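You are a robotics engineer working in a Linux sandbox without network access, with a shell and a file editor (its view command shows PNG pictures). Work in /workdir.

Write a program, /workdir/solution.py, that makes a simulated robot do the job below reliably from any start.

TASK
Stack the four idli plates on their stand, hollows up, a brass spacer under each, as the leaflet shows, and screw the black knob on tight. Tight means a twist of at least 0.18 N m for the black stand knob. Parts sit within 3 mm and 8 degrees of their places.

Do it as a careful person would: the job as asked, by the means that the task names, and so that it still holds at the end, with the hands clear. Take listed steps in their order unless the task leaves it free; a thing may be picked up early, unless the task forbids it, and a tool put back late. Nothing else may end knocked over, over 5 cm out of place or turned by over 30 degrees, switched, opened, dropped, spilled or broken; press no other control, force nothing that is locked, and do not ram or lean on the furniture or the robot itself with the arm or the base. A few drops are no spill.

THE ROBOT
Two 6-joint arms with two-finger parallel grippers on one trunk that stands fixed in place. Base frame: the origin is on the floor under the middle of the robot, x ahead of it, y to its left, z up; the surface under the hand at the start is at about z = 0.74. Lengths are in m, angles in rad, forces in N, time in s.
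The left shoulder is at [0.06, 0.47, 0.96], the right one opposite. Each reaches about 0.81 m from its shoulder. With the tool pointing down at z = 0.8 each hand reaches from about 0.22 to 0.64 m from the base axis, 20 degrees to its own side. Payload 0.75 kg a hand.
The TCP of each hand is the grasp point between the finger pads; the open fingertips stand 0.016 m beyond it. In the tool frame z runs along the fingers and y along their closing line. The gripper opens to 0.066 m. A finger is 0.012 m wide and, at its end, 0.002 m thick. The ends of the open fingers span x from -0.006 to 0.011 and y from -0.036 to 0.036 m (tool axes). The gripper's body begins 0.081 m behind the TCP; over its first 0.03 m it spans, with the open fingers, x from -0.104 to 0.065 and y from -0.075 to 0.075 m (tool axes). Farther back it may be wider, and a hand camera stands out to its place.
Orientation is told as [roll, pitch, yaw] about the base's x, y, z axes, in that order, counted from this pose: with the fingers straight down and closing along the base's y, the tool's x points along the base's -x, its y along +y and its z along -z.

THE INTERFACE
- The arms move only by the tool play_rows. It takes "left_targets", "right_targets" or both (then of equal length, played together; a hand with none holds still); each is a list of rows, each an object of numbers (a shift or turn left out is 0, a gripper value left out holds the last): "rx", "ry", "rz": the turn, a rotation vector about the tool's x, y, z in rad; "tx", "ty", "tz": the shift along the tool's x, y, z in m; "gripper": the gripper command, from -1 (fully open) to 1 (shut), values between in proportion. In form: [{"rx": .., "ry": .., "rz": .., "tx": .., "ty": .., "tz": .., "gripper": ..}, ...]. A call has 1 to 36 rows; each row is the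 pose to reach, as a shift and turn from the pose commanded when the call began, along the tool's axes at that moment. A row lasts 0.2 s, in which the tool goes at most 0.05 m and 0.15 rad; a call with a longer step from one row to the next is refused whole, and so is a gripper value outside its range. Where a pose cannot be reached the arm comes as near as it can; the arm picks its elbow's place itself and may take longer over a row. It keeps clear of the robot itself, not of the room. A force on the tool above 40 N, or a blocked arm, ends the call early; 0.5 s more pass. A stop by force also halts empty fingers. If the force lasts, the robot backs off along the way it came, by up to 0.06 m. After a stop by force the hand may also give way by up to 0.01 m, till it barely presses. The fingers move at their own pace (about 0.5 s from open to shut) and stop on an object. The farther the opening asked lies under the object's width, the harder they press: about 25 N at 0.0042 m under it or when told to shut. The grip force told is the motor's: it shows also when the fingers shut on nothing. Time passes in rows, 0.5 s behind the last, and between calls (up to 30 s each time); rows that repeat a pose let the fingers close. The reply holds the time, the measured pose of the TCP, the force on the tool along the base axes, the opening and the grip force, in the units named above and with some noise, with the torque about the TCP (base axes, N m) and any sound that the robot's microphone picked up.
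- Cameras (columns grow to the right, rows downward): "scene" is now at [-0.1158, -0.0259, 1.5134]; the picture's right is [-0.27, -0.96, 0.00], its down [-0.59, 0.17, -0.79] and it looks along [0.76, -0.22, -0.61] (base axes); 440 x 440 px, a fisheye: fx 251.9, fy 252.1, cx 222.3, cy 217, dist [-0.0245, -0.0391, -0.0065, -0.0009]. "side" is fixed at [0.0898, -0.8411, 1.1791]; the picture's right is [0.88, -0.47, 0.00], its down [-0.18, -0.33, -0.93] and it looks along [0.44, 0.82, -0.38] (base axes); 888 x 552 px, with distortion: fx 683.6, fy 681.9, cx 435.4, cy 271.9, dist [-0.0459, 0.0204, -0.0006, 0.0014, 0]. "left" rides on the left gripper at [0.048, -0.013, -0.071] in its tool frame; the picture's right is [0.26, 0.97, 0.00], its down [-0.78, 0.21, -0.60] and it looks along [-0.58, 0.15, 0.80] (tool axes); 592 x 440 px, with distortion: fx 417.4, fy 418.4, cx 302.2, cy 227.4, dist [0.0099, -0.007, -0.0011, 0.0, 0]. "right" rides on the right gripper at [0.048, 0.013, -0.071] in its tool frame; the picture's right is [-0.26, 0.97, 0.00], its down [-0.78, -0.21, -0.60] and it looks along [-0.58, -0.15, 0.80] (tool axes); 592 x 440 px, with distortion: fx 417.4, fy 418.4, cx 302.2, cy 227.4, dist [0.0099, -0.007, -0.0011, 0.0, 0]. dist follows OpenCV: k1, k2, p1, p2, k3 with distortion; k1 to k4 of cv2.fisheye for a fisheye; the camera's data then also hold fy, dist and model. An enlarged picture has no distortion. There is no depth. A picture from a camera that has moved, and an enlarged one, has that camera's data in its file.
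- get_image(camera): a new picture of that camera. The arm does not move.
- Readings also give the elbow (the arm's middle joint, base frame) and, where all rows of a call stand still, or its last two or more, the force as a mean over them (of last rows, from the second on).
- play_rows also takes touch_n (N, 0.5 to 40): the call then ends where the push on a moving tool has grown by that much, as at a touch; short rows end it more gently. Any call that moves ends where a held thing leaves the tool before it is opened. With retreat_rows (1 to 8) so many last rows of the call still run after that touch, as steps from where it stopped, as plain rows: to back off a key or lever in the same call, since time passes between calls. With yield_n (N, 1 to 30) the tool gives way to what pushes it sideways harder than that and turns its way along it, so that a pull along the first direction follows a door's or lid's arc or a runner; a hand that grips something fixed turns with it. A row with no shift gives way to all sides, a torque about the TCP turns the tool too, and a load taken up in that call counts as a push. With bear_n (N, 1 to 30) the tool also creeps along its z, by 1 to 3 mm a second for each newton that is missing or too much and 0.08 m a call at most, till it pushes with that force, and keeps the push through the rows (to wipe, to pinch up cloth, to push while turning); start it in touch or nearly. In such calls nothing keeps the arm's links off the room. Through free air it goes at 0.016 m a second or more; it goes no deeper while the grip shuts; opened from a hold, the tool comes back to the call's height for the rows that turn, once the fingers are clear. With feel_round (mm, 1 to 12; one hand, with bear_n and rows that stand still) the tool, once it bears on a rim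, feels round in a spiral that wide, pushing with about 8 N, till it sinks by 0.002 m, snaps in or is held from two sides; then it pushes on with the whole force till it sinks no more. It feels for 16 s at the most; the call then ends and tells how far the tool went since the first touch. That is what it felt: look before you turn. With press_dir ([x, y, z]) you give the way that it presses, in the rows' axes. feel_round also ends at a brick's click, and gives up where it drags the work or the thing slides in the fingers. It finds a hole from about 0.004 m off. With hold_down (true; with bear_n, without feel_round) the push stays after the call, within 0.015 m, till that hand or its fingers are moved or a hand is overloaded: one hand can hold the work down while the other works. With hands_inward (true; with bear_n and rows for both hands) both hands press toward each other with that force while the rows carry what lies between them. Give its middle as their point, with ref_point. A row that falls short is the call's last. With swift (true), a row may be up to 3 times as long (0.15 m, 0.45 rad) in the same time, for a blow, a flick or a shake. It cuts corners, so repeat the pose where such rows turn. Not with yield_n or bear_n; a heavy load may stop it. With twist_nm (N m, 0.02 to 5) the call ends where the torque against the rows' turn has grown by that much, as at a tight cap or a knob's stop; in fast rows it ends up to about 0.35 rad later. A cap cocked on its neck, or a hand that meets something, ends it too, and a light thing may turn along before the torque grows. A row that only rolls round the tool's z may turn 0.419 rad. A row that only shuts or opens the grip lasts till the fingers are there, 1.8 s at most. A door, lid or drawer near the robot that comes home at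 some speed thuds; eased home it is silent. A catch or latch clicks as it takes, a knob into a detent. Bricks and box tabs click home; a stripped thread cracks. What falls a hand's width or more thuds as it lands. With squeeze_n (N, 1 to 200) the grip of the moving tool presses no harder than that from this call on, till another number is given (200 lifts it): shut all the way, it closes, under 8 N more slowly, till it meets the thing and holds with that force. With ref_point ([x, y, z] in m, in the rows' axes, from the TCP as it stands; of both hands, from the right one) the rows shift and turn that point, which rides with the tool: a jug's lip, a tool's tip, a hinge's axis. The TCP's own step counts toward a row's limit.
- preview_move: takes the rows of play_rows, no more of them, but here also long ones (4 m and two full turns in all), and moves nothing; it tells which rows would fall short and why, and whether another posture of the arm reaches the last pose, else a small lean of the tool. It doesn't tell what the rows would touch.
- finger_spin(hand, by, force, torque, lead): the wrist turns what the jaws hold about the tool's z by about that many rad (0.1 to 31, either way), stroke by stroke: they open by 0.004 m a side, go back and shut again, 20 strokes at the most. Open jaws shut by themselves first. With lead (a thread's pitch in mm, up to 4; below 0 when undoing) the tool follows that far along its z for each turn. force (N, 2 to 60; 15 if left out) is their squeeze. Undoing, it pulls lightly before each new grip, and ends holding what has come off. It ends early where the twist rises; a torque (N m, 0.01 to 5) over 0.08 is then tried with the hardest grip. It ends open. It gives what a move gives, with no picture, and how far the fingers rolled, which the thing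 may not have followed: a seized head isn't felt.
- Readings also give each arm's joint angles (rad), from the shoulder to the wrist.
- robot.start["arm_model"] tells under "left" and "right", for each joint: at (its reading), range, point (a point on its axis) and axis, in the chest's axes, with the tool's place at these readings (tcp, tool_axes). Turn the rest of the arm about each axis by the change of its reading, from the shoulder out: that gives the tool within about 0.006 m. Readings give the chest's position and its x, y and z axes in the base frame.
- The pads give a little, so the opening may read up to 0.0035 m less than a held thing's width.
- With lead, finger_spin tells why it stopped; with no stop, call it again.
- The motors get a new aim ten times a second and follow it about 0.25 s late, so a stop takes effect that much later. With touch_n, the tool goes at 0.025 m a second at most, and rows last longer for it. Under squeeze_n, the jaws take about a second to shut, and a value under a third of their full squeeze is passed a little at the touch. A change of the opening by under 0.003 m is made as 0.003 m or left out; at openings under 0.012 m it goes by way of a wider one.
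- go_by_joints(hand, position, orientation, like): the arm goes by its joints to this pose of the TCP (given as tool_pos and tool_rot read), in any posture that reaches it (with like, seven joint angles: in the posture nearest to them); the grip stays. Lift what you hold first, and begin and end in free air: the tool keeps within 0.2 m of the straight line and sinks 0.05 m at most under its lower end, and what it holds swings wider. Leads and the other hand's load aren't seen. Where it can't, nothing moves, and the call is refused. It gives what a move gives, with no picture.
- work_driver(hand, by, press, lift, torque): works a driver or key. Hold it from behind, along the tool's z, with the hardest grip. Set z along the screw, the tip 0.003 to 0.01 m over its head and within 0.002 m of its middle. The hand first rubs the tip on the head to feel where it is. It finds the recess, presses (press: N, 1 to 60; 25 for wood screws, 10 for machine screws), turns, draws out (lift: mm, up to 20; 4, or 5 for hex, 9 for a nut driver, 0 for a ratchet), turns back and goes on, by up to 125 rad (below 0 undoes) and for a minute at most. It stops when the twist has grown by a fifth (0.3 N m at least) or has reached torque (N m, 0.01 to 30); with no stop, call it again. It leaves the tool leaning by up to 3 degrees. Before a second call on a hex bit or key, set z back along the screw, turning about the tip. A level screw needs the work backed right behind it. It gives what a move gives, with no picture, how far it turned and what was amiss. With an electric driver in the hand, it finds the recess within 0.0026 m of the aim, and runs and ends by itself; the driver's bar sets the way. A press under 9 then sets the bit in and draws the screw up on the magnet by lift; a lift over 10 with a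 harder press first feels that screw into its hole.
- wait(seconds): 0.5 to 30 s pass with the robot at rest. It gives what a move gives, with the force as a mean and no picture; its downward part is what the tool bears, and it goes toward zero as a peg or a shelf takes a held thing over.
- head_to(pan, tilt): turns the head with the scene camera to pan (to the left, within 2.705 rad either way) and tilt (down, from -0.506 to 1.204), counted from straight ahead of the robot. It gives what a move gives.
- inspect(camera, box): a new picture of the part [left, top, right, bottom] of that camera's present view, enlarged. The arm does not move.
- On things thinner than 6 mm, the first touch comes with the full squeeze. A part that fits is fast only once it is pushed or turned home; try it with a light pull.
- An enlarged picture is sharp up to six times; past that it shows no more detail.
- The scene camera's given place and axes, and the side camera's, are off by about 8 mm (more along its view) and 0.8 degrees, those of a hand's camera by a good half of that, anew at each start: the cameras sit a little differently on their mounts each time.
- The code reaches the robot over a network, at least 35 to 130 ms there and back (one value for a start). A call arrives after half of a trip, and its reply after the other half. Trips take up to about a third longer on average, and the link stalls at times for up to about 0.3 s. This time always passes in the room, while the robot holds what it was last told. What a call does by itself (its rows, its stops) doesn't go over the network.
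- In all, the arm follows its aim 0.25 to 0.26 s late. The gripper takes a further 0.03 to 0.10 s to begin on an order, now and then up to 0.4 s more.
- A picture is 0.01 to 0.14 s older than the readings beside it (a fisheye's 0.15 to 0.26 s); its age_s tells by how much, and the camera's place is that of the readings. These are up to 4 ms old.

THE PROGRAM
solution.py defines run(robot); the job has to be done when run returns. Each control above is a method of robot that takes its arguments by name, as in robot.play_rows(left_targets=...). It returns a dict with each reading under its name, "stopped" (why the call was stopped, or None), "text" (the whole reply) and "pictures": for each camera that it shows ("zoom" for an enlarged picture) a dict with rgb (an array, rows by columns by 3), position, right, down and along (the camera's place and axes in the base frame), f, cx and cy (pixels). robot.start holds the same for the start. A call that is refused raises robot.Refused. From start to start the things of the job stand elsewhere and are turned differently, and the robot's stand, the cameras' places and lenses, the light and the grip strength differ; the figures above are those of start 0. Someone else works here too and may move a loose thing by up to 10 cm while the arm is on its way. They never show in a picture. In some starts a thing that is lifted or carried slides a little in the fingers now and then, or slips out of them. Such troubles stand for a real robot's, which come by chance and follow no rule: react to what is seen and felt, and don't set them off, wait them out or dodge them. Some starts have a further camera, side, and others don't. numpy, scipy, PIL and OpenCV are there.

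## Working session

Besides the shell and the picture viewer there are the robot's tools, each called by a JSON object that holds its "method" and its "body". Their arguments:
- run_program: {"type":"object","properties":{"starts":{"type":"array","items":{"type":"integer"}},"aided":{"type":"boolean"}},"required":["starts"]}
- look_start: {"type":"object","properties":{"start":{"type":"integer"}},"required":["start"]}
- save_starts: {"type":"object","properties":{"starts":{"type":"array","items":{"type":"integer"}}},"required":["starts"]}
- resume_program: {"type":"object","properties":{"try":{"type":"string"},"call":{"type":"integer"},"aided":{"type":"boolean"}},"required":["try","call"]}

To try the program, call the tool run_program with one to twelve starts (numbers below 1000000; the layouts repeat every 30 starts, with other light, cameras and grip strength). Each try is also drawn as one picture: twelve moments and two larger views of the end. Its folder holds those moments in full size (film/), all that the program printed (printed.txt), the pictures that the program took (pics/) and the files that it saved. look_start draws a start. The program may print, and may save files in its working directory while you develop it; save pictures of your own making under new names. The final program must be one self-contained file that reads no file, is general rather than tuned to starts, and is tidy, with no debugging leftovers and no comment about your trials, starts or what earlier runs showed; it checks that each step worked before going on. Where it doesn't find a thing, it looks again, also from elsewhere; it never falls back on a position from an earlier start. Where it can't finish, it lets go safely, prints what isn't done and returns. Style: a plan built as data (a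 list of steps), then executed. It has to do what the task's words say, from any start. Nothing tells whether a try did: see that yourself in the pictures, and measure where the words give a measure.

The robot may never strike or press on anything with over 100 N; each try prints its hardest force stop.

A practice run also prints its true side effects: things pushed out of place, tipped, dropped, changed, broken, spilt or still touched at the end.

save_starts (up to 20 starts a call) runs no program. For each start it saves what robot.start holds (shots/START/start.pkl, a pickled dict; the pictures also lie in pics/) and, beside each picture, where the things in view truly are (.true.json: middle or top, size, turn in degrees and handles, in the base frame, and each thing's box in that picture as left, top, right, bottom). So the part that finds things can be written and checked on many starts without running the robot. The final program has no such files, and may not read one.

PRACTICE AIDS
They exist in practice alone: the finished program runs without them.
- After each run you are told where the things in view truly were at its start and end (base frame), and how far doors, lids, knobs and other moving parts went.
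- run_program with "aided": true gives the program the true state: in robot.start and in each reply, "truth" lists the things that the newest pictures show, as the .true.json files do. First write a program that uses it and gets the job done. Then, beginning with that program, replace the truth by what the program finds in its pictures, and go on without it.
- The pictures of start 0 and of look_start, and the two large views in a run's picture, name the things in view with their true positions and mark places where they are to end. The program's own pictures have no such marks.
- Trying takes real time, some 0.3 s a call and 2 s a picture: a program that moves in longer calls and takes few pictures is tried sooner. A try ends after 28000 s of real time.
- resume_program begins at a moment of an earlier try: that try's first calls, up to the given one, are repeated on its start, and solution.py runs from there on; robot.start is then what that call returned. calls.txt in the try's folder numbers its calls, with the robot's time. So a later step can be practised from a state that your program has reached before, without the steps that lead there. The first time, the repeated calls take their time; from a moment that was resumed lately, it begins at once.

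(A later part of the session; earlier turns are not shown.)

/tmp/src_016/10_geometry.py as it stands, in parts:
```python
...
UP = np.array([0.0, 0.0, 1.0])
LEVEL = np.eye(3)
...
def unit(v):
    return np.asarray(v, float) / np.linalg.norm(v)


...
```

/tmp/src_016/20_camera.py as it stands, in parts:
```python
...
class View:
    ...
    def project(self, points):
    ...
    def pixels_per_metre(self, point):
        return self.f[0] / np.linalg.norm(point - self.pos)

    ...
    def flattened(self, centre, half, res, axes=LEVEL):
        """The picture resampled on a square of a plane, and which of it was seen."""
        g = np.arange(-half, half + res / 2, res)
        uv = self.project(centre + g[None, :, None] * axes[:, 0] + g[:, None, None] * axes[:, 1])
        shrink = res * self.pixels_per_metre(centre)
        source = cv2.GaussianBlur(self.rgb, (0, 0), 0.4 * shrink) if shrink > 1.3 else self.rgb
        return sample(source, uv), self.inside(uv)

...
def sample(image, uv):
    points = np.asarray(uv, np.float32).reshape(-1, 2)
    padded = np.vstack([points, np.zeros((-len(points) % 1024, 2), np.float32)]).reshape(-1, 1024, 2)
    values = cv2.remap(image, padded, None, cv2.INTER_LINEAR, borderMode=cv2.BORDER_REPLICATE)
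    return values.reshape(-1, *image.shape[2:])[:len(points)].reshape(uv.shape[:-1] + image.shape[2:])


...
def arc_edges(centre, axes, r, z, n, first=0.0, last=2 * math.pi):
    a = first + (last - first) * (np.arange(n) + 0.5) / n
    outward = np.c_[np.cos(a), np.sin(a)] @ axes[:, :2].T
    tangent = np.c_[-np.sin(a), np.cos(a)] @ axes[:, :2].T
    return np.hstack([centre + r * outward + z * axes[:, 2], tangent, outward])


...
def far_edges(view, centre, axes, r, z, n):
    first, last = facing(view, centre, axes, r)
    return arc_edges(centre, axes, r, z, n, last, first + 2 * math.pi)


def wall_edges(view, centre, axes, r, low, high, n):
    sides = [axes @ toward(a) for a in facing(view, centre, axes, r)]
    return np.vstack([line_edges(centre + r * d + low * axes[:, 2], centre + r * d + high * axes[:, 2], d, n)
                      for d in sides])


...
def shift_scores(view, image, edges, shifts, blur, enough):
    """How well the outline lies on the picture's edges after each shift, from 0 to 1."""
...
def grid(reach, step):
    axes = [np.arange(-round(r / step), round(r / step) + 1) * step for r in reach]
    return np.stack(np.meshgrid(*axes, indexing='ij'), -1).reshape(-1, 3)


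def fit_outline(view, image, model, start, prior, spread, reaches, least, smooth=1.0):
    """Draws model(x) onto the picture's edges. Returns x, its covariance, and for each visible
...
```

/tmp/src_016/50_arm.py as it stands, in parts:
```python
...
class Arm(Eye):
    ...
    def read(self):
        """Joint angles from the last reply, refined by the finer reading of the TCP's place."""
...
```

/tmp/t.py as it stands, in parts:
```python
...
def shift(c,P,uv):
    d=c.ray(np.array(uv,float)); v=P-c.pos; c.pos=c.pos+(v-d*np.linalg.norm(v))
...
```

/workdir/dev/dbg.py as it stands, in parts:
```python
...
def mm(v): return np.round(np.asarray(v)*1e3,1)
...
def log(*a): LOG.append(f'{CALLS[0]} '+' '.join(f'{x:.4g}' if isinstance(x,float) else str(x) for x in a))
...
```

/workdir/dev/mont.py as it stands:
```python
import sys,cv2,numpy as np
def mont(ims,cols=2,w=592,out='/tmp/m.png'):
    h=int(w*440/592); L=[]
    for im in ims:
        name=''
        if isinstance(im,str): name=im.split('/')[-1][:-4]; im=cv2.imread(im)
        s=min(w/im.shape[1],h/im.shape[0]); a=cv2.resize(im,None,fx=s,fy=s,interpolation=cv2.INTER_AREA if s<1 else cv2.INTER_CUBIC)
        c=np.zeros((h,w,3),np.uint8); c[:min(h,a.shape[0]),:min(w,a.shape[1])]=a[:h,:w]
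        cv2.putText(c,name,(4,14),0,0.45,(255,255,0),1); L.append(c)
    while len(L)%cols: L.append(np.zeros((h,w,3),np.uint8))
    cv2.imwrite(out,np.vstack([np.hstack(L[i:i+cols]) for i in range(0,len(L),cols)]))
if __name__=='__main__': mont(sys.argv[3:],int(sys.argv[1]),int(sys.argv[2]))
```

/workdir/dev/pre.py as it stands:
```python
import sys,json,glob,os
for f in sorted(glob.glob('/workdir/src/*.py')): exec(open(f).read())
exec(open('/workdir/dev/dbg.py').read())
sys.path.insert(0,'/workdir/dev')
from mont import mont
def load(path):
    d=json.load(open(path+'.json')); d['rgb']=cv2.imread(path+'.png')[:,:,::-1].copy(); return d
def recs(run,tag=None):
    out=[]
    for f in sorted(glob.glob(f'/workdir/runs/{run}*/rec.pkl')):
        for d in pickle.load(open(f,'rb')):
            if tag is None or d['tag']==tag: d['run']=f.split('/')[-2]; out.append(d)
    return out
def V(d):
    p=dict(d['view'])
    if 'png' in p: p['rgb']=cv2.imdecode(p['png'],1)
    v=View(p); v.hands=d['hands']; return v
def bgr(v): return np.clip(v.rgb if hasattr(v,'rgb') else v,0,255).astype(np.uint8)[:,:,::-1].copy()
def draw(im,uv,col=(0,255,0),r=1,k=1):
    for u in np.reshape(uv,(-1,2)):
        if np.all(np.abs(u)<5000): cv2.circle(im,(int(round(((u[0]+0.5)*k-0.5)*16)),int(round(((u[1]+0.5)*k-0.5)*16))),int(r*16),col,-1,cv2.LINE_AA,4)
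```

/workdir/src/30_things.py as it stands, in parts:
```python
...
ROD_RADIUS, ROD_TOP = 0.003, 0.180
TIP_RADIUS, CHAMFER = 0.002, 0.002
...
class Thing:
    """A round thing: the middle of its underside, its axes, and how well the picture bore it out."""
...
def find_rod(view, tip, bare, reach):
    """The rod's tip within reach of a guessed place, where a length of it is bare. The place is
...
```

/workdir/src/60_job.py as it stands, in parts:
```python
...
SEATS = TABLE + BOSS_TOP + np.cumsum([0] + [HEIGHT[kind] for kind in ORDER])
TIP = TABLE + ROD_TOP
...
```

```bash
cd /workdir && python3 - <<'E'
import json,glob
for s in range(20):
    t=json.load(open(glob.glob(f'shots/{s}/pics/*scene.true.json')[0])); t=t if isinstance(t,list) else t.get('things',t)
    k=[x for x in t if 'knob' in x['name']][0]
    print(s,{a:b for a,b in k.items() if a not in('name','box','size')},[x[[a for a in x if a.startswith('middle') or a=='centre' or a=='center'][0]][2] for x in t if 'plate' in x['name'] or 'spacer' in x['name']] if s else '')
E
cat > /tmp/a.py <<'E'
exec(open('/workdir/dev/pre.py').read())
ims=[]
for run,calls in (('3',(382,384,416)),('4',(56,58,73)),('5',(468,)),('7',(473,539)),('8',(56,58)),('6',(431,))):
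    for d in recs('017_start'+run,'find_tip'):
        if d['call'] in calls:
            v=V(d); g=d['loc']['guess']; r=find_rod(v,g,0.025 if d['call']<300 else 0.010,0.012); im=bgr(v)
            draw(im,v.project(np.vstack([wall_edges(v, r.base, LEVEL, ROD_RADIUS, -0.01, -CHAMFER, 24),far_edges(v, r.base, LEVEL, TIP_RADIUS, 0, 16)])[:,:3])); ims.append(im)
mont(ims,4,400)
E
python3 /tmp/a.py
```

```text
0 {'centre': [0.575, -0.446, 0.758], 'yaw': 173.0, 'tilt': 0, 'foot_top_z': [0.744, 0.773]} 
1 {'centre': [0.489, -0.478, 0.754], 'yaw': -61.0, 'tilt': 0, 'foot_top_z': [0.74, 0.769]} [0.751, 0.755, 0.751, 0.755, 0.751, 0.755, 0.751, 0.755]
2 {'centre': [0.475, -0.403, 0.758], 'yaw': -89.0, 'tilt': 0, 'foot_top_z': [0.744, 0.773]} [0.751, 0.755, 0.751, 0.755, 0.751, 0.755, 0.751, 0.755]
3 {'centre': [0.49, -0.375, 0.754], 'yaw': -170.0, 'tilt': 0, 'foot_top_z': [0.74, 0.769]} [0.751, 0.755, 0.751, 0.755, 0.751, 0.755, 0.751, 0.755]
4 {'centre': [0.565, -0.511, 0.758], 'yaw': -92.0, 'tilt': 0, 'foot_top_z': [0.744, 0.773]} [0.751, 0.755, 0.751, 0.755, 0.751, 0.755, 0.751, 0.755]
5 {'centre': [0.463, -0.423, 0.758], 'yaw': -91.0, 'tilt': 0, 'foot_top_z': [0.744, 0.773]} [0.751, 0.755, 0.751, 0.755, 0.751, 0.756, 0.751, 0.755]
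6 {'centre': [0.621, -0.357, 0.758], 'yaw': -85.0, 'tilt': 0, 'foot_top_z': [0.744, 0.773]} [0.751, 0.755, 0.751, 0.755, 0.751, 0.755, 0.751, 0.755]
7 {'centre': [0.523, -0.456, 0.758], 'yaw': -89.0, 'tilt': 0, 'foot_top_z': [0.744, 0.773]} [0.751, 0.755, 0.751, 0.755, 0.751, 0.755, 0.751, 0.755]
8 {'centre': [0.475, -0.418, 0.758], 'yaw': -90.0, 'tilt': 0, 'foot_top_z': [0.744, 0.773]} [0.751, 0.755, 0.751, 0.755, 0.751, 0.756, 0.751, 0.755]
9 {'centre': [0.475, -0.368, 0.758], 'yaw': -90.0, 'tilt': 0, 'foot_top_z': [0.744, 0.773]} [0.751, 0.755, 0.751, 0.755, 0.751, 0.755, 0.751, 0.755]
10 {'centre': [0.48, -0.419, 0.758], 'yaw': -88.0, 'tilt': 0, 'foot_top_z': [0.744, 0.773]} [0.751, 0.755, 0.751, 0.755, 0.751, 0.755, 0.751, 0.755]
11 {'centre': [0.517, -0.39, 0.758], 'yaw': -94.0, 'tilt': 0, 'foot_top_z': [0.744, 0.773]} [0.751, 0.755, 0.751, 0.755, 0.751, 0.755, 0.751, 0.755]
12 {'centre': [0.469, -0.495, 0.758], 'yaw': 157.0, 'tilt': 0, 'foot_top_z': [0.744, 0.773]} [0.751, 0.755, 0.751, 0.755, 0.751, 0.755, 0.751, 0.755]
13 {'centre': [0.489, -0.493, 0.754], 'yaw': -85.0, 'tilt': 0, 'foot_top_z': [0.74, 0.769]} [0.751, 0.755, 0.751, 0.755, 0.751, 0.755, 0.751, 0.755]
14 {'centre': [0.514, -0.476, 0.758], 'yaw': -92.0, 'tilt': 0, 'foot_top_z': [0.744, 0.773]} [0.751, 0.755, 0.751, 0.755, 0.751, 0.755, 0.751, 0.755]
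15 {'centre': [0.479, -0.308, 0.758], 'yaw': -86.0, 'tilt': 0, 'foot_top_z': [0.744, 0.773]} [0.751, 0.755, 0.751, 0.755, 0.751, 0.755, 0.751, 0.755]
16 {'centre': [0.475, -0.418, 0.758], 'yaw': -90.0, 'tilt': 0, 'foot_top_z': [0.744, 0.773]} [0.751, 0.755, 0.751, 0.755, 0.751, 0.755, 0.751, 0.755]
17 {'centre': [0.525, -0.368, 0.758], 'yaw': -90.0, 'tilt': 0, 'foot_top_z': [0.744, 0.773]} [0.751, 0.755, 0.751, 0.755, 0.751, 0.755, 0.751, 0.755]
18 {'centre': [0.529, -0.429, 0.754], 'yaw': 11.0, 'tilt': 0, 'foot_top_z': [0.74, 0.769]} [0.751, 0.755, 0.751, 0.755, 0.751, 0.755, 0.751, 0.755]
19 {'centre': [0.526, -0.344, 0.758], 'yaw': -88.0, 'tilt': 0, 'foot_top_z': [0.744, 0.773]} [0.751, 0.755, 0.751, 0.755, 0.751, 0.755, 0.751, 0.755]
```

View /tmp/m.png

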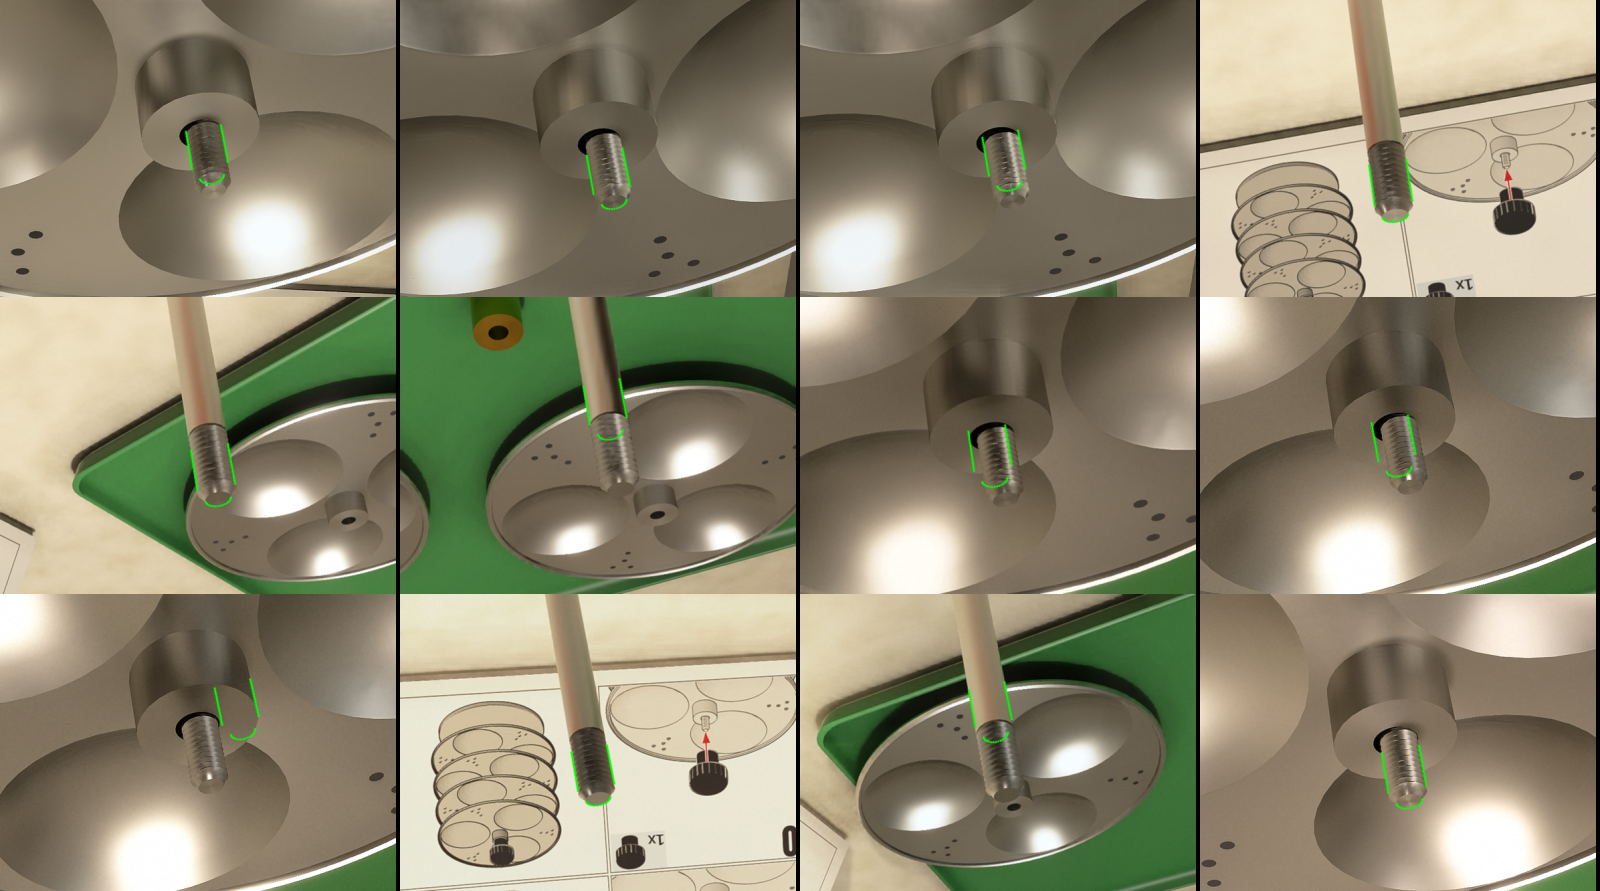

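```bash
cd /workdir && cat > /tmp/rod.py <<'E'
def thread_scores(view, tip, ways, shifts):
    """How much more the picture is striped like the thread on the rod than beside it, after each shift."""
    res, half = 0.0001, np.abs(shifts).max() + 0.02
    image, _ = view.flattened(tip, half, res, ways.T)
    grey = np.log(image.mean(2) + 40)
    wave = np.exp(2j * math.pi * res / PITCH * np.arange(len(grey)))[:, None] * (grey - cv2.GaussianBlur(grey, (0, 0), 5))
    stripes = np.hypot(*(cv2.GaussianBlur(part, (0, 0), 2, sigmaY=10) for part in (wave.real, wave.imag)))
    stripes = np.float32(stripes / (stripes + EN))
    on = [[x, z] for x in np.linspace(-0.002, 0.002, 5) for z in np.linspace(-0.012, -0.004, 6)]
    off = [[x, z] for x in (-0.0045, -0.0037, 0.0037, 0.0045) for z in np.linspace(-0.012, -0.004, 6)]
    on, off = (sample(stripes, (shifts[:, None] + points + half) / res).mean(1) for points in (on, off))
    global DBG; DBG=stripes
    return on - off

PITCH=0.001
def find_rod(view, tip, bare, reach):
    def edges(tip):
        return np.vstack([wall_edges(view, tip, LEVEL, ROD_RADIUS, -bare, -CHAMFER, 24),
                          arc_edges(tip, LEVEL, TIP_RADIUS, 0, 32)])

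    step = 0.0002
    blur = max(1.0, step * view.pixels_per_metre(tip))
    ways = np.array([unit(np.cross(UP, tip - view.pos)), UP])
    shifts = grid([reach, reach, 0], step)[:, :2]
    a = shift_scores(view, view.tones, edges(tip), shifts @ ways, blur, ENOUGH); b= thread_scores(view, tip, ways, shifts)
    scores=a+b
    x, _, _ = fit_outline(view, view.tones, lambda x: edges(tip + x @ ways), shifts[scores.argmax()], np.zeros(2),
                          [reach, reach], (1.5 * blur,), 0.015, blur)
    t=Thing('rod', tip + x @ ways, quality=scores.max()); k=scores.argmax(); t.a,t.b=a[k],b[k]
    t.second=scores[np.linalg.norm(shifts-shifts[k],axis=1)>0.0012].max(); t.e=edges(t.base); t.moved=x-shifts[k]
    return t
def counts(run):
    out=[]
    for l in open(f'/workdir/runs/{run}/log.txt'):
        if '=====' in l:
            w=l.split(); c=None
            if w[2]=='put': c=2*(int(w[4])-1)+(w[3]=='plate')
            if w[2]=='set': c=8
            if w[2]=='bring': c=0
            if c is not None: out.append((int(w[0]),c))
    return out
def cross(views,rods):
    A=[np.eye(3)-np.outer(u,u) for u in (unit(r.base-v.pos) for v,r in zip(views,rods))]; P=np.linalg.solve(sum(A),sum(a@v.pos for a,v in zip(A,views)))
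    return P,np.linalg.norm(A[0]@(P-views[0].pos))
E
cat > /tmp/a.py <<'E'
exec(open('/workdir/dev/pre.py').read()); exec(open('/tmp/rod.py').read())
EN=0.01; ENOUGH=0.04
R=recs('016')+recs('017'); ims=[]
for i,d in enumerate(R):
    if d['tag']=='find_tip' and d['loc']['aside']>0:
        c=[c for k,c in counts(d['run']) if k<d['call']][-1]
        views=[V(R[i-1]),V(d)]; g=d['loc'].get('guess',d['loc'].get('tip')); bare=min(0.025,TIP-SEATS[c]-0.002)
        rods=[find_rod(v,g,bare,0.012) for v in views]; P,m=cross(views,rods)
        r2=[find_rod(v,P,bare,0.002) for v in views]; P2,m2=cross(views,r2)
        print(d['run'][1:3],d['run'][-1],d['call'],c,d['side'][0],' '.join(f'{r.a:.2f}+{r.b:.2f}({r.quality-r.second:.2f})' for r in rods),mm(P-g),mm(m),mm(P2-P),mm(m2))
E
python3 /tmp/a.py
```

```text
16 1 58 0 l 0.79+0.20(0.09) 0.85+0.51(0.09) [-2.8  6.4  3.1] 0.3 [-0.1  0.   0. ] 0.4
16 1 77 0 r 0.85+0.53(0.10) 0.76+0.15(0.09) [-1.6 -2.6  1.3] 0.2 [-0.  0. -0.] 0.2
16 1 113 1 r 0.83+0.57(0.11) 0.71+0.14(0.03) [ 0.1 -1.1  1.5] 0.0 [-0. -0.  0.] 0.0
16 1 165 2 r 0.82+0.58(0.11) 0.62+0.24(0.01) [ 0.9 -1.4 -2.6] 3.3 [-0.4  0.6 -0.4] 1.5
16 1 195 2 r 0.84+0.58(0.09) 0.70+0.24(0.08) [-0.7  0.7  4.1] 2.4 [ 0.3 -0.2  0.7] 1.3
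16 1 238 2 r 0.84+0.51(0.08) 0.77+0.28(0.11) [-0.9  0.2  2.6] 1.0 [0. 0. 0.] 1.0
16 1 278 3 r 0.84+0.59(0.14) 0.69+0.26(0.09) [-1.1  0.3  4.5] 2.5 [ 0.2 -0.1  0. ] 1.8
16 1 327 4 l 0.81+0.50(0.16) 0.81+0.63(0.08) [0.2 1.2 3.9] 0.1 [-0. -0. -0.] 0.1
16 1 369 5 l 0.83+0.54(0.21) 0.84+0.59(0.09) [0.3 1.  3.8] 0.1 [ 0. -0. -0.] 0.1
16 1 403 5 l 0.80+0.57(0.20) 0.84+0.58(0.11) [0.1 1.  3.6] 0.1 [-0.  0.  0.] 0.1
16 1 456 6 l 0.74+0.29(0.01) 0.67+0.34(0.01) [-0.8 -0.1  1.7] 1.7 [ 0. -0.  0.] 1.7
16 1 492 7 l 0.53+0.47(0.03) 0.65+0.37(0.02) [ 1.2  0.  -2. ] 0.2 [ 0.  0. -0.] 0.2
16 1 552 8 r 0.80+0.35(0.09) 0.49+0.51(0.03) [ 0.7 -1.6 -0.4] 1.4 [-0.  0.  0.] 1.3
16 2 58 0 l 0.77+0.31(0.06) 0.83+0.58(0.11) [-0.4 -1.9 -1.8] 0.1 [-0.  0.  0.] 0.1
16 2 78 0 r 0.83+0.60(0.05) 0.75+0.35(0.08) [-0.6 -0.3  1.4] 0.1 [-0. -0. -0.] 0.1
16 2 130 1 r 0.83+0.62(0.09) 0.76+0.52(0.18) [-0.7 -0.5  0.9] 0.1 [ 0. -0.  0.] 0.1
16 2 180 1 r 0.83+0.59(0.09) 0.75+0.34(0.08) [-0.9 -0.4  1.2] 0.0 [-0. -0.  0.] 0.0
16 2 233 2 r 0.83+0.59(0.07) 0.76+0.40(0.12) [-0.7 -0.6  1.2] 0.0 [-0. -0.  0.] 0.0
16 2 269 3 r 0.83+0.60(0.06) 0.77+0.37(0.10) [-0.4 -0.2  1.2] 0.0 [-0. -0.  0.] 0.0
16 2 319 4 l 0.75+0.48(0.07) 0.83+0.56(0.13) [-0.7 -0.1 -2. ] 0.1 [0. 0. 0.] 0.1
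16 2 365 5 l 0.77+0.44(0.06) 0.83+0.57(0.09) [-0.4  0.1 -2.1] 0.0 [0. 0. 0.] 0.0
16 2 405 6 l 0.62+0.45(0.08) 0.65+0.36(0.01) [-0.6  0.1 -6.8] 0.4 [ 0. -0. -0.] 0.3
16 2 451 7 l 0.57+0.31(0.03) 0.65+0.38(0.01) [-0.6  0.4 -6.4] 0.5 [-0.2 -0.1 -0.8] 0.2
16 2 493 8 r 0.74+0.34(0.03) 0.39+0.61(0.06) [-0.1  0.5 -0.5] 1.6 [-0. -0.  0.] 1.5
16 6 58 0 l 0.78+0.43(0.14) 0.78+0.55(0.03) [-0.7 -1.1 -1.6] 0.7 [-0. -0.  0.] 0.7
16 6 81 0 r 0.83+0.62(0.08) 0.78+0.60(0.06) [-2.5 -3.4  1.4] 0.3 [-0. -0. -0.] 0.3
16 6 127 1 r 0.83+0.60(0.08) 0.76+0.62(0.05) [-2.3 -3.1  1.4] 0.2 [ 0. -0. -0.] 0.2
16 6 179 1 r 0.83+0.63(0.06) 0.78+0.61(0.06) [-3.  -3.8  1.1] 0.4 [ 0. -0. -0.] 0.4
16 6 228 1 r 0.83+0.65(0.07) 0.80+0.61(0.07) [-2.8 -3.5  1.4] 0.0 [-0. -0. -0.] 0.0
16 6 303 1 r 0.83+0.64(0.05) 0.78+0.59(0.07) [-2.6 -2.8  1. ] 0.1 [-0.  0. -0.] 0.1
16 6 354 1 r 0.83+0.63(0.06) 0.78+0.60(0.06) [-2.5 -3.8  1.1] 0.0 [-0. -0. -0.] 0.0
17 3 58 0 l 0.72+0.33(0.06) 0.72+0.07(0.10) [-3.6  2.3  1.6] 0.3 [ 0. -0. -0.] 0.3
17 3 76 0 r 0.77+0.64(0.05) 0.75+0.59(0.09) [-1.9  0.  -0.8] 1.2 [ 0.  -0.   0.1] 1.1
17 3 110 1 r 0.76+0.62(0.02) 0.75+0.59(0.10) [-2.3 -0.2 -0.4] 1.3 [ 0.  -0.   0.1] 1.3
17 3 148 2 r 0.74+0.63(0.02) 0.73+0.61(0.09) [-1.6  0.1 -0.9] 1.7 [ 0.1 -0.   0.2] 1.5
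17 3 188 3 r 0.77+0.64(0.04) 0.73+0.59(0.06) [-1.6  0.3 -0.5] 1.3 [ 0.  0. -0.] 1.3
17 3 238 4 l 0.76+0.51(0.10) 0.72+0.55(0.09) [-0.9  0.7  1.5] 0.3 [-0.  0. -0.] 0.3
17 3 270 5 l 0.76+0.55(0.11) 0.76+0.54(0.10) [-1.1  0.9  2.1] 0.1 [-0. -0. -0.] 0.1
17 3 311 6 l 0.73+0.19(0.07) 0.69+0.45(0.06) [-1.6  0.1 -0.4] 1.7 [ 0. -0.  0.] 1.7
17 3 346 7 l 0.69+0.20(0.10) 0.67+0.47(0.03) [-2.3  0.2 -0.5] 1.6 [ 0. -0.  0.] 1.5
17 3 384 8 r 0.68+0.42(0.16) 0.57+0.49(0.04) [-2.1  0.7 -1. ] 1.5 [-0. -0.  0.] 1.4
17 3 400 8 r 0.70+0.42(0.19) 0.58+0.47(0.03) [-2.3  1.1 -0.8] 1.5 [-0. -0.  0.] 1.5
17 3 416 8 r 0.69+0.42(0.18) 0.58+0.47(0.04) [-1.8  1.  -1.2] 1.3 [-0.  -0.   0.1] 1.3
17 3 568 8 r 0.68+0.45(0.15) 0.55+0.50(0.03) [-2.8  0.1 -0.5] 1.4 [ 0.  0. -0.] 1.4
17 4 58 0 r 0.74+0.37(0.10) 0.71+0.33(0.13) [-2.  -1.8  2.8] 1.0 [-0. -0.  0.] 0.9
17 4 73 0 r 0.82+0.54(0.03) 0.54+0.59(0.13) [-3.5 -4.9  3.6] 0.7 [-0. -0.  0.] 0.7
17 4 97 0 r 0.81+0.60(0.03) 0.50+0.53(0.00) [-3.9 -4.8  2.7] 1.5 [-0.   0.4  1. ] 0.5
17 4 121 0 r 0.82+0.56(0.04) 0.58+0.47(0.13) [-3.5 -4.9  3.6] 0.5 [ 0.  0. -0.] 0.5
17 4 145 0 r 0.81+0.56(0.03) 0.54+0.52(0.03) [-3.2 -3.8  4.3] 0.7 [-0. -0.  0.] 0.7
17 4 169 0 r 0.81+0.55(0.03) 0.55+0.53(0.08) [-3.1 -3.4  4.1] 0.6 [ 0.1  0.  -0. ] 0.6
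17 5 58 0 r 0.77+0.60(0.18) 0.72+0.60(0.01) [0.4 0.  0.2] 0.1 [-0. -0.  0.] 0.1
17 5 76 0 r 0.76+0.54(0.07) 0.67+0.65(0.10) [-0.3  0.7 -1. ] 1.1 [-0. -0.  0.] 1.1
17 5 113 1 r 0.75+0.53(0.10) 0.68+0.67(0.16) [-0.5  0.5 -1.1] 1.3 [0. 0. 0.] 1.3
17 5 153 2 r 0.76+0.52(0.05) 0.69+0.64(0.09) [-0.7  0.2 -0.8] 1.0 [-0. -0.  0.] 1.0
17 5 192 3 r 0.75+0.53(0.04) 0.68+0.65(0.21) [ 0.   0.2 -1.2] 1.0 [-0.  0. -0.] 1.0
17 5 242 4 l 0.82+0.63(0.21) 0.73+0.59(0.08) [-1.6 -1.2 -2.6] 1.0 [ 0. -0.  0.] 0.9
17 5 284 5 l 0.81+0.66(0.20) 0.79+0.48(0.01) [-1.3 -0.5 -1.3] 0.2 [ 0. -0. -0.] 0.2
17 5 315 5 l 0.82+0.62(0.21) 0.72+0.59(0.08) [-1.3 -1.1 -2.9] 0.7 [-0. -0. -0.] 0.7
17 5 386 6 l 0.71+0.36(0.11) 0.71+0.43(0.04) [-1.6 -0.2 -3.9] 1.7 [-0.  0. -0.] 1.7
17 5 433 7 l 0.71+0.37(0.11) 0.71+0.47(0.02) [-2.   0.6 -3.7] 1.8 [0. 0. 0.] 1.8
17 5 468 8 r 0.66+0.41(0.02) 0.45+0.53(0.06) [-0.1  0.5 -2.7] 0.5 [ 0.1 -0.1 -0.5] 0.9
17 5 484 8 r 0.74+0.37(0.02) 0.46+0.54(0.07) [ 0.2  0.7 -1.4] 1.5 [0. 0. 0.] 1.5
17 5 500 8 r 0.68+0.40(0.00) 0.48+0.54(0.06) [ 0.2  0.9 -3.5] 0.7 [ 0.  0. -0.] 0.7
17 5 516 8 r 0.78+0.34(0.00) 0.42+0.58(0.04) [-0.2  0.5 -1.5] 1.3 [-0.2  0.3 -1.4] 0.4
17 5 532 8 r 0.76+0.35(0.03) 0.46+0.52(0.05) [-0.1  0.5 -1.6] 1.7 [-0.1  0.1  0.4] 1.3
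17 6 58 0 l 0.78+0.41(0.14) 0.74+0.57(0.05) [-2.2 -0.  -0.6] 0.9 [0. 0. 0.] 0.9
17 6 76 0 r 0.83+0.64(0.05) 0.79+0.66(0.09) [-2.4 -3.8  1. ] 0.2 [ 0.  0. -0.] 0.2
17 6 111 1 r 0.82+0.62(0.04) 0.78+0.65(0.10) [-2.  -3.3  1.1] 0.2 [ 0. -0. -0.] 0.2
17 6 155 2 r 0.82+0.61(0.02) 0.77+0.62(0.05) [ 0.7 -0.5  1.1] 0.0 [0. 0. 0.] 0.0
17 6 201 3 r 0.82+0.62(0.03) 0.77+0.64(0.07) [0.6 0.2 0.9] 0.1 [ 0.  0. -0.] 0.1
17 6 250 4 l 0.78+0.59(0.13) 0.74+0.49(0.03) [-1.1 -0.6 -0.1] 0.3 [-0.  0.  0.] 0.3
17 6 292 5 l 0.78+0.66(0.10) 0.78+0.47(0.10) [-1.  -0.3  0.2] 0.5 [-0.  0. -0.] 0.5
17 6 330 6 l 0.66+0.52(0.05) 0.70+0.37(0.02) [-0.4  1.2 -1.9] 2.0 [-0.1 -0.1  0.3] 1.7
17 6 372 7 l 0.66+0.44(0.01) 0.60+0.44(0.01) [-0.2  1.1 -3.9] 1.6 [-0.2 -0.2  1. ] 0.8
17 6 431 8 r 0.82+0.48(0.07) 0.38+0.58(0.01) [ 0.2 -0.2 -0.9] 1.3 [-0. -0.  0.] 1.4
17 7 58 0 r 0.78+0.47(0.12) 0.76+0.52(0.02) [ 0.4  2.7 -2.1] 0.1 [ 0. -0.  0.] 0.1
17 7 73 0 r 0.83+0.54(0.06) 0.70+0.49(0.04) [ 0.1  2.8 -2.3] 0.2 [-0. -0. -0.] 0.2
17 7 115 1 r 0.82+0.54(0.02) 0.69+0.48(0.00) [ 0.1  3.1 -2.5] 0.1 [0. 0. 0.] 0.1
17 7 159 2 r 0.83+0.54(0.03) 0.74+0.48(0.04) [-0.5  1.6 -2.4] 0.0 [ 0.  0. -0.] 0.0
17 7 195 2 r 0.82+0.55(0.05) 0.73+0.49(0.09) [-0.7  1.8 -2.8] 0.1 [ 0.  0. -0.] 0.1
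17 7 246 3 r 0.81+0.56(0.03) 0.73+0.51(0.03) [ 0.1  2.1 -2.6] 0.1 [ 0.  0. -0.] 0.1
17 7 289 4 l 0.72+0.51(0.10) 0.84+0.61(0.12) [-0.5 -1.2 -0.9] 0.2 [ 0. -0.  0.] 0.1
17 7 337 5 l 0.77+0.54(0.12) 0.84+0.62(0.12) [-0.4 -0.6 -1.2] 0.1 [-0.  0.  0.] 0.1
17 7 383 6 l 0.71+0.37(0.00) 0.62+0.51(0.04) [-0.9  0.7 -2.3] 0.9 [ 0. -0.  0.] 0.9
17 7 423 7 l 0.56+0.52(0.00) 0.62+0.47(0.01) [-0.2  1.1 -4.6] 1.1 [-0.1 -0.2  0.6] 0.7
17 7 473 8 r 0.69+0.46(0.10) 0.54+0.43(0.02) [-1.2  2.1 -3.7] 0.9 [ 0. -0.  0.] 0.9
17 7 539 8 r 0.70+0.49(0.09) 0.46+0.53(0.07) [-0.9  1.1 -5. ] 0.4 [0.  0.  0.1] 0.3
17 7 555 8 r 0.68+0.49(0.06) 0.49+0.54(0.12) [-0.4  1.4 -5.5] 0.5 [-0.1  0.  -0.1] 0.3
17 7 571 8 r 0.67+0.51(0.09) 0.50+0.52(0.10) [-0.2  2.  -5.6] 0.5 [ 0.  0. -0.] 0.4
17 7 587 8 r 0.69+0.49(0.09) 0.45+0.59(0.08) [-0.5  1.2 -5.6] 0.4 [-0.1  0.  -0.2] 0.2
17 8 58 0 r 0.82+0.60(0.11) 0.57+0.52(0.06) [-0.9 -2.2  1.3] 0.2 [-0. -0.  0.] 0.2
17 8 82 0 r 0.82+0.55(0.08) 0.58+0.56(0.06) [-2.5 -3.3  1.7] 0.1 [-0.  0. -0.] 0.2
17 8 106 0 r 0.83+0.58(0.09) 0.57+0.62(0.10) [-1.4 -2.5  1.4] 0.4 [-0.1 -0.   0. ] 0.4
17 8 130 0 r 0.82+0.54(0.12) 0.59+0.62(0.13) [-0.7 -2.4  1. ] 0.2 [-0.1 -0.   0. ] 0.2
17 8 154 0 r 0.82+0.42(0.11) 0.60+0.59(0.07) [-2.2 -3.   1.5] 0.1 [-0.  0. -0.] 0.1
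```

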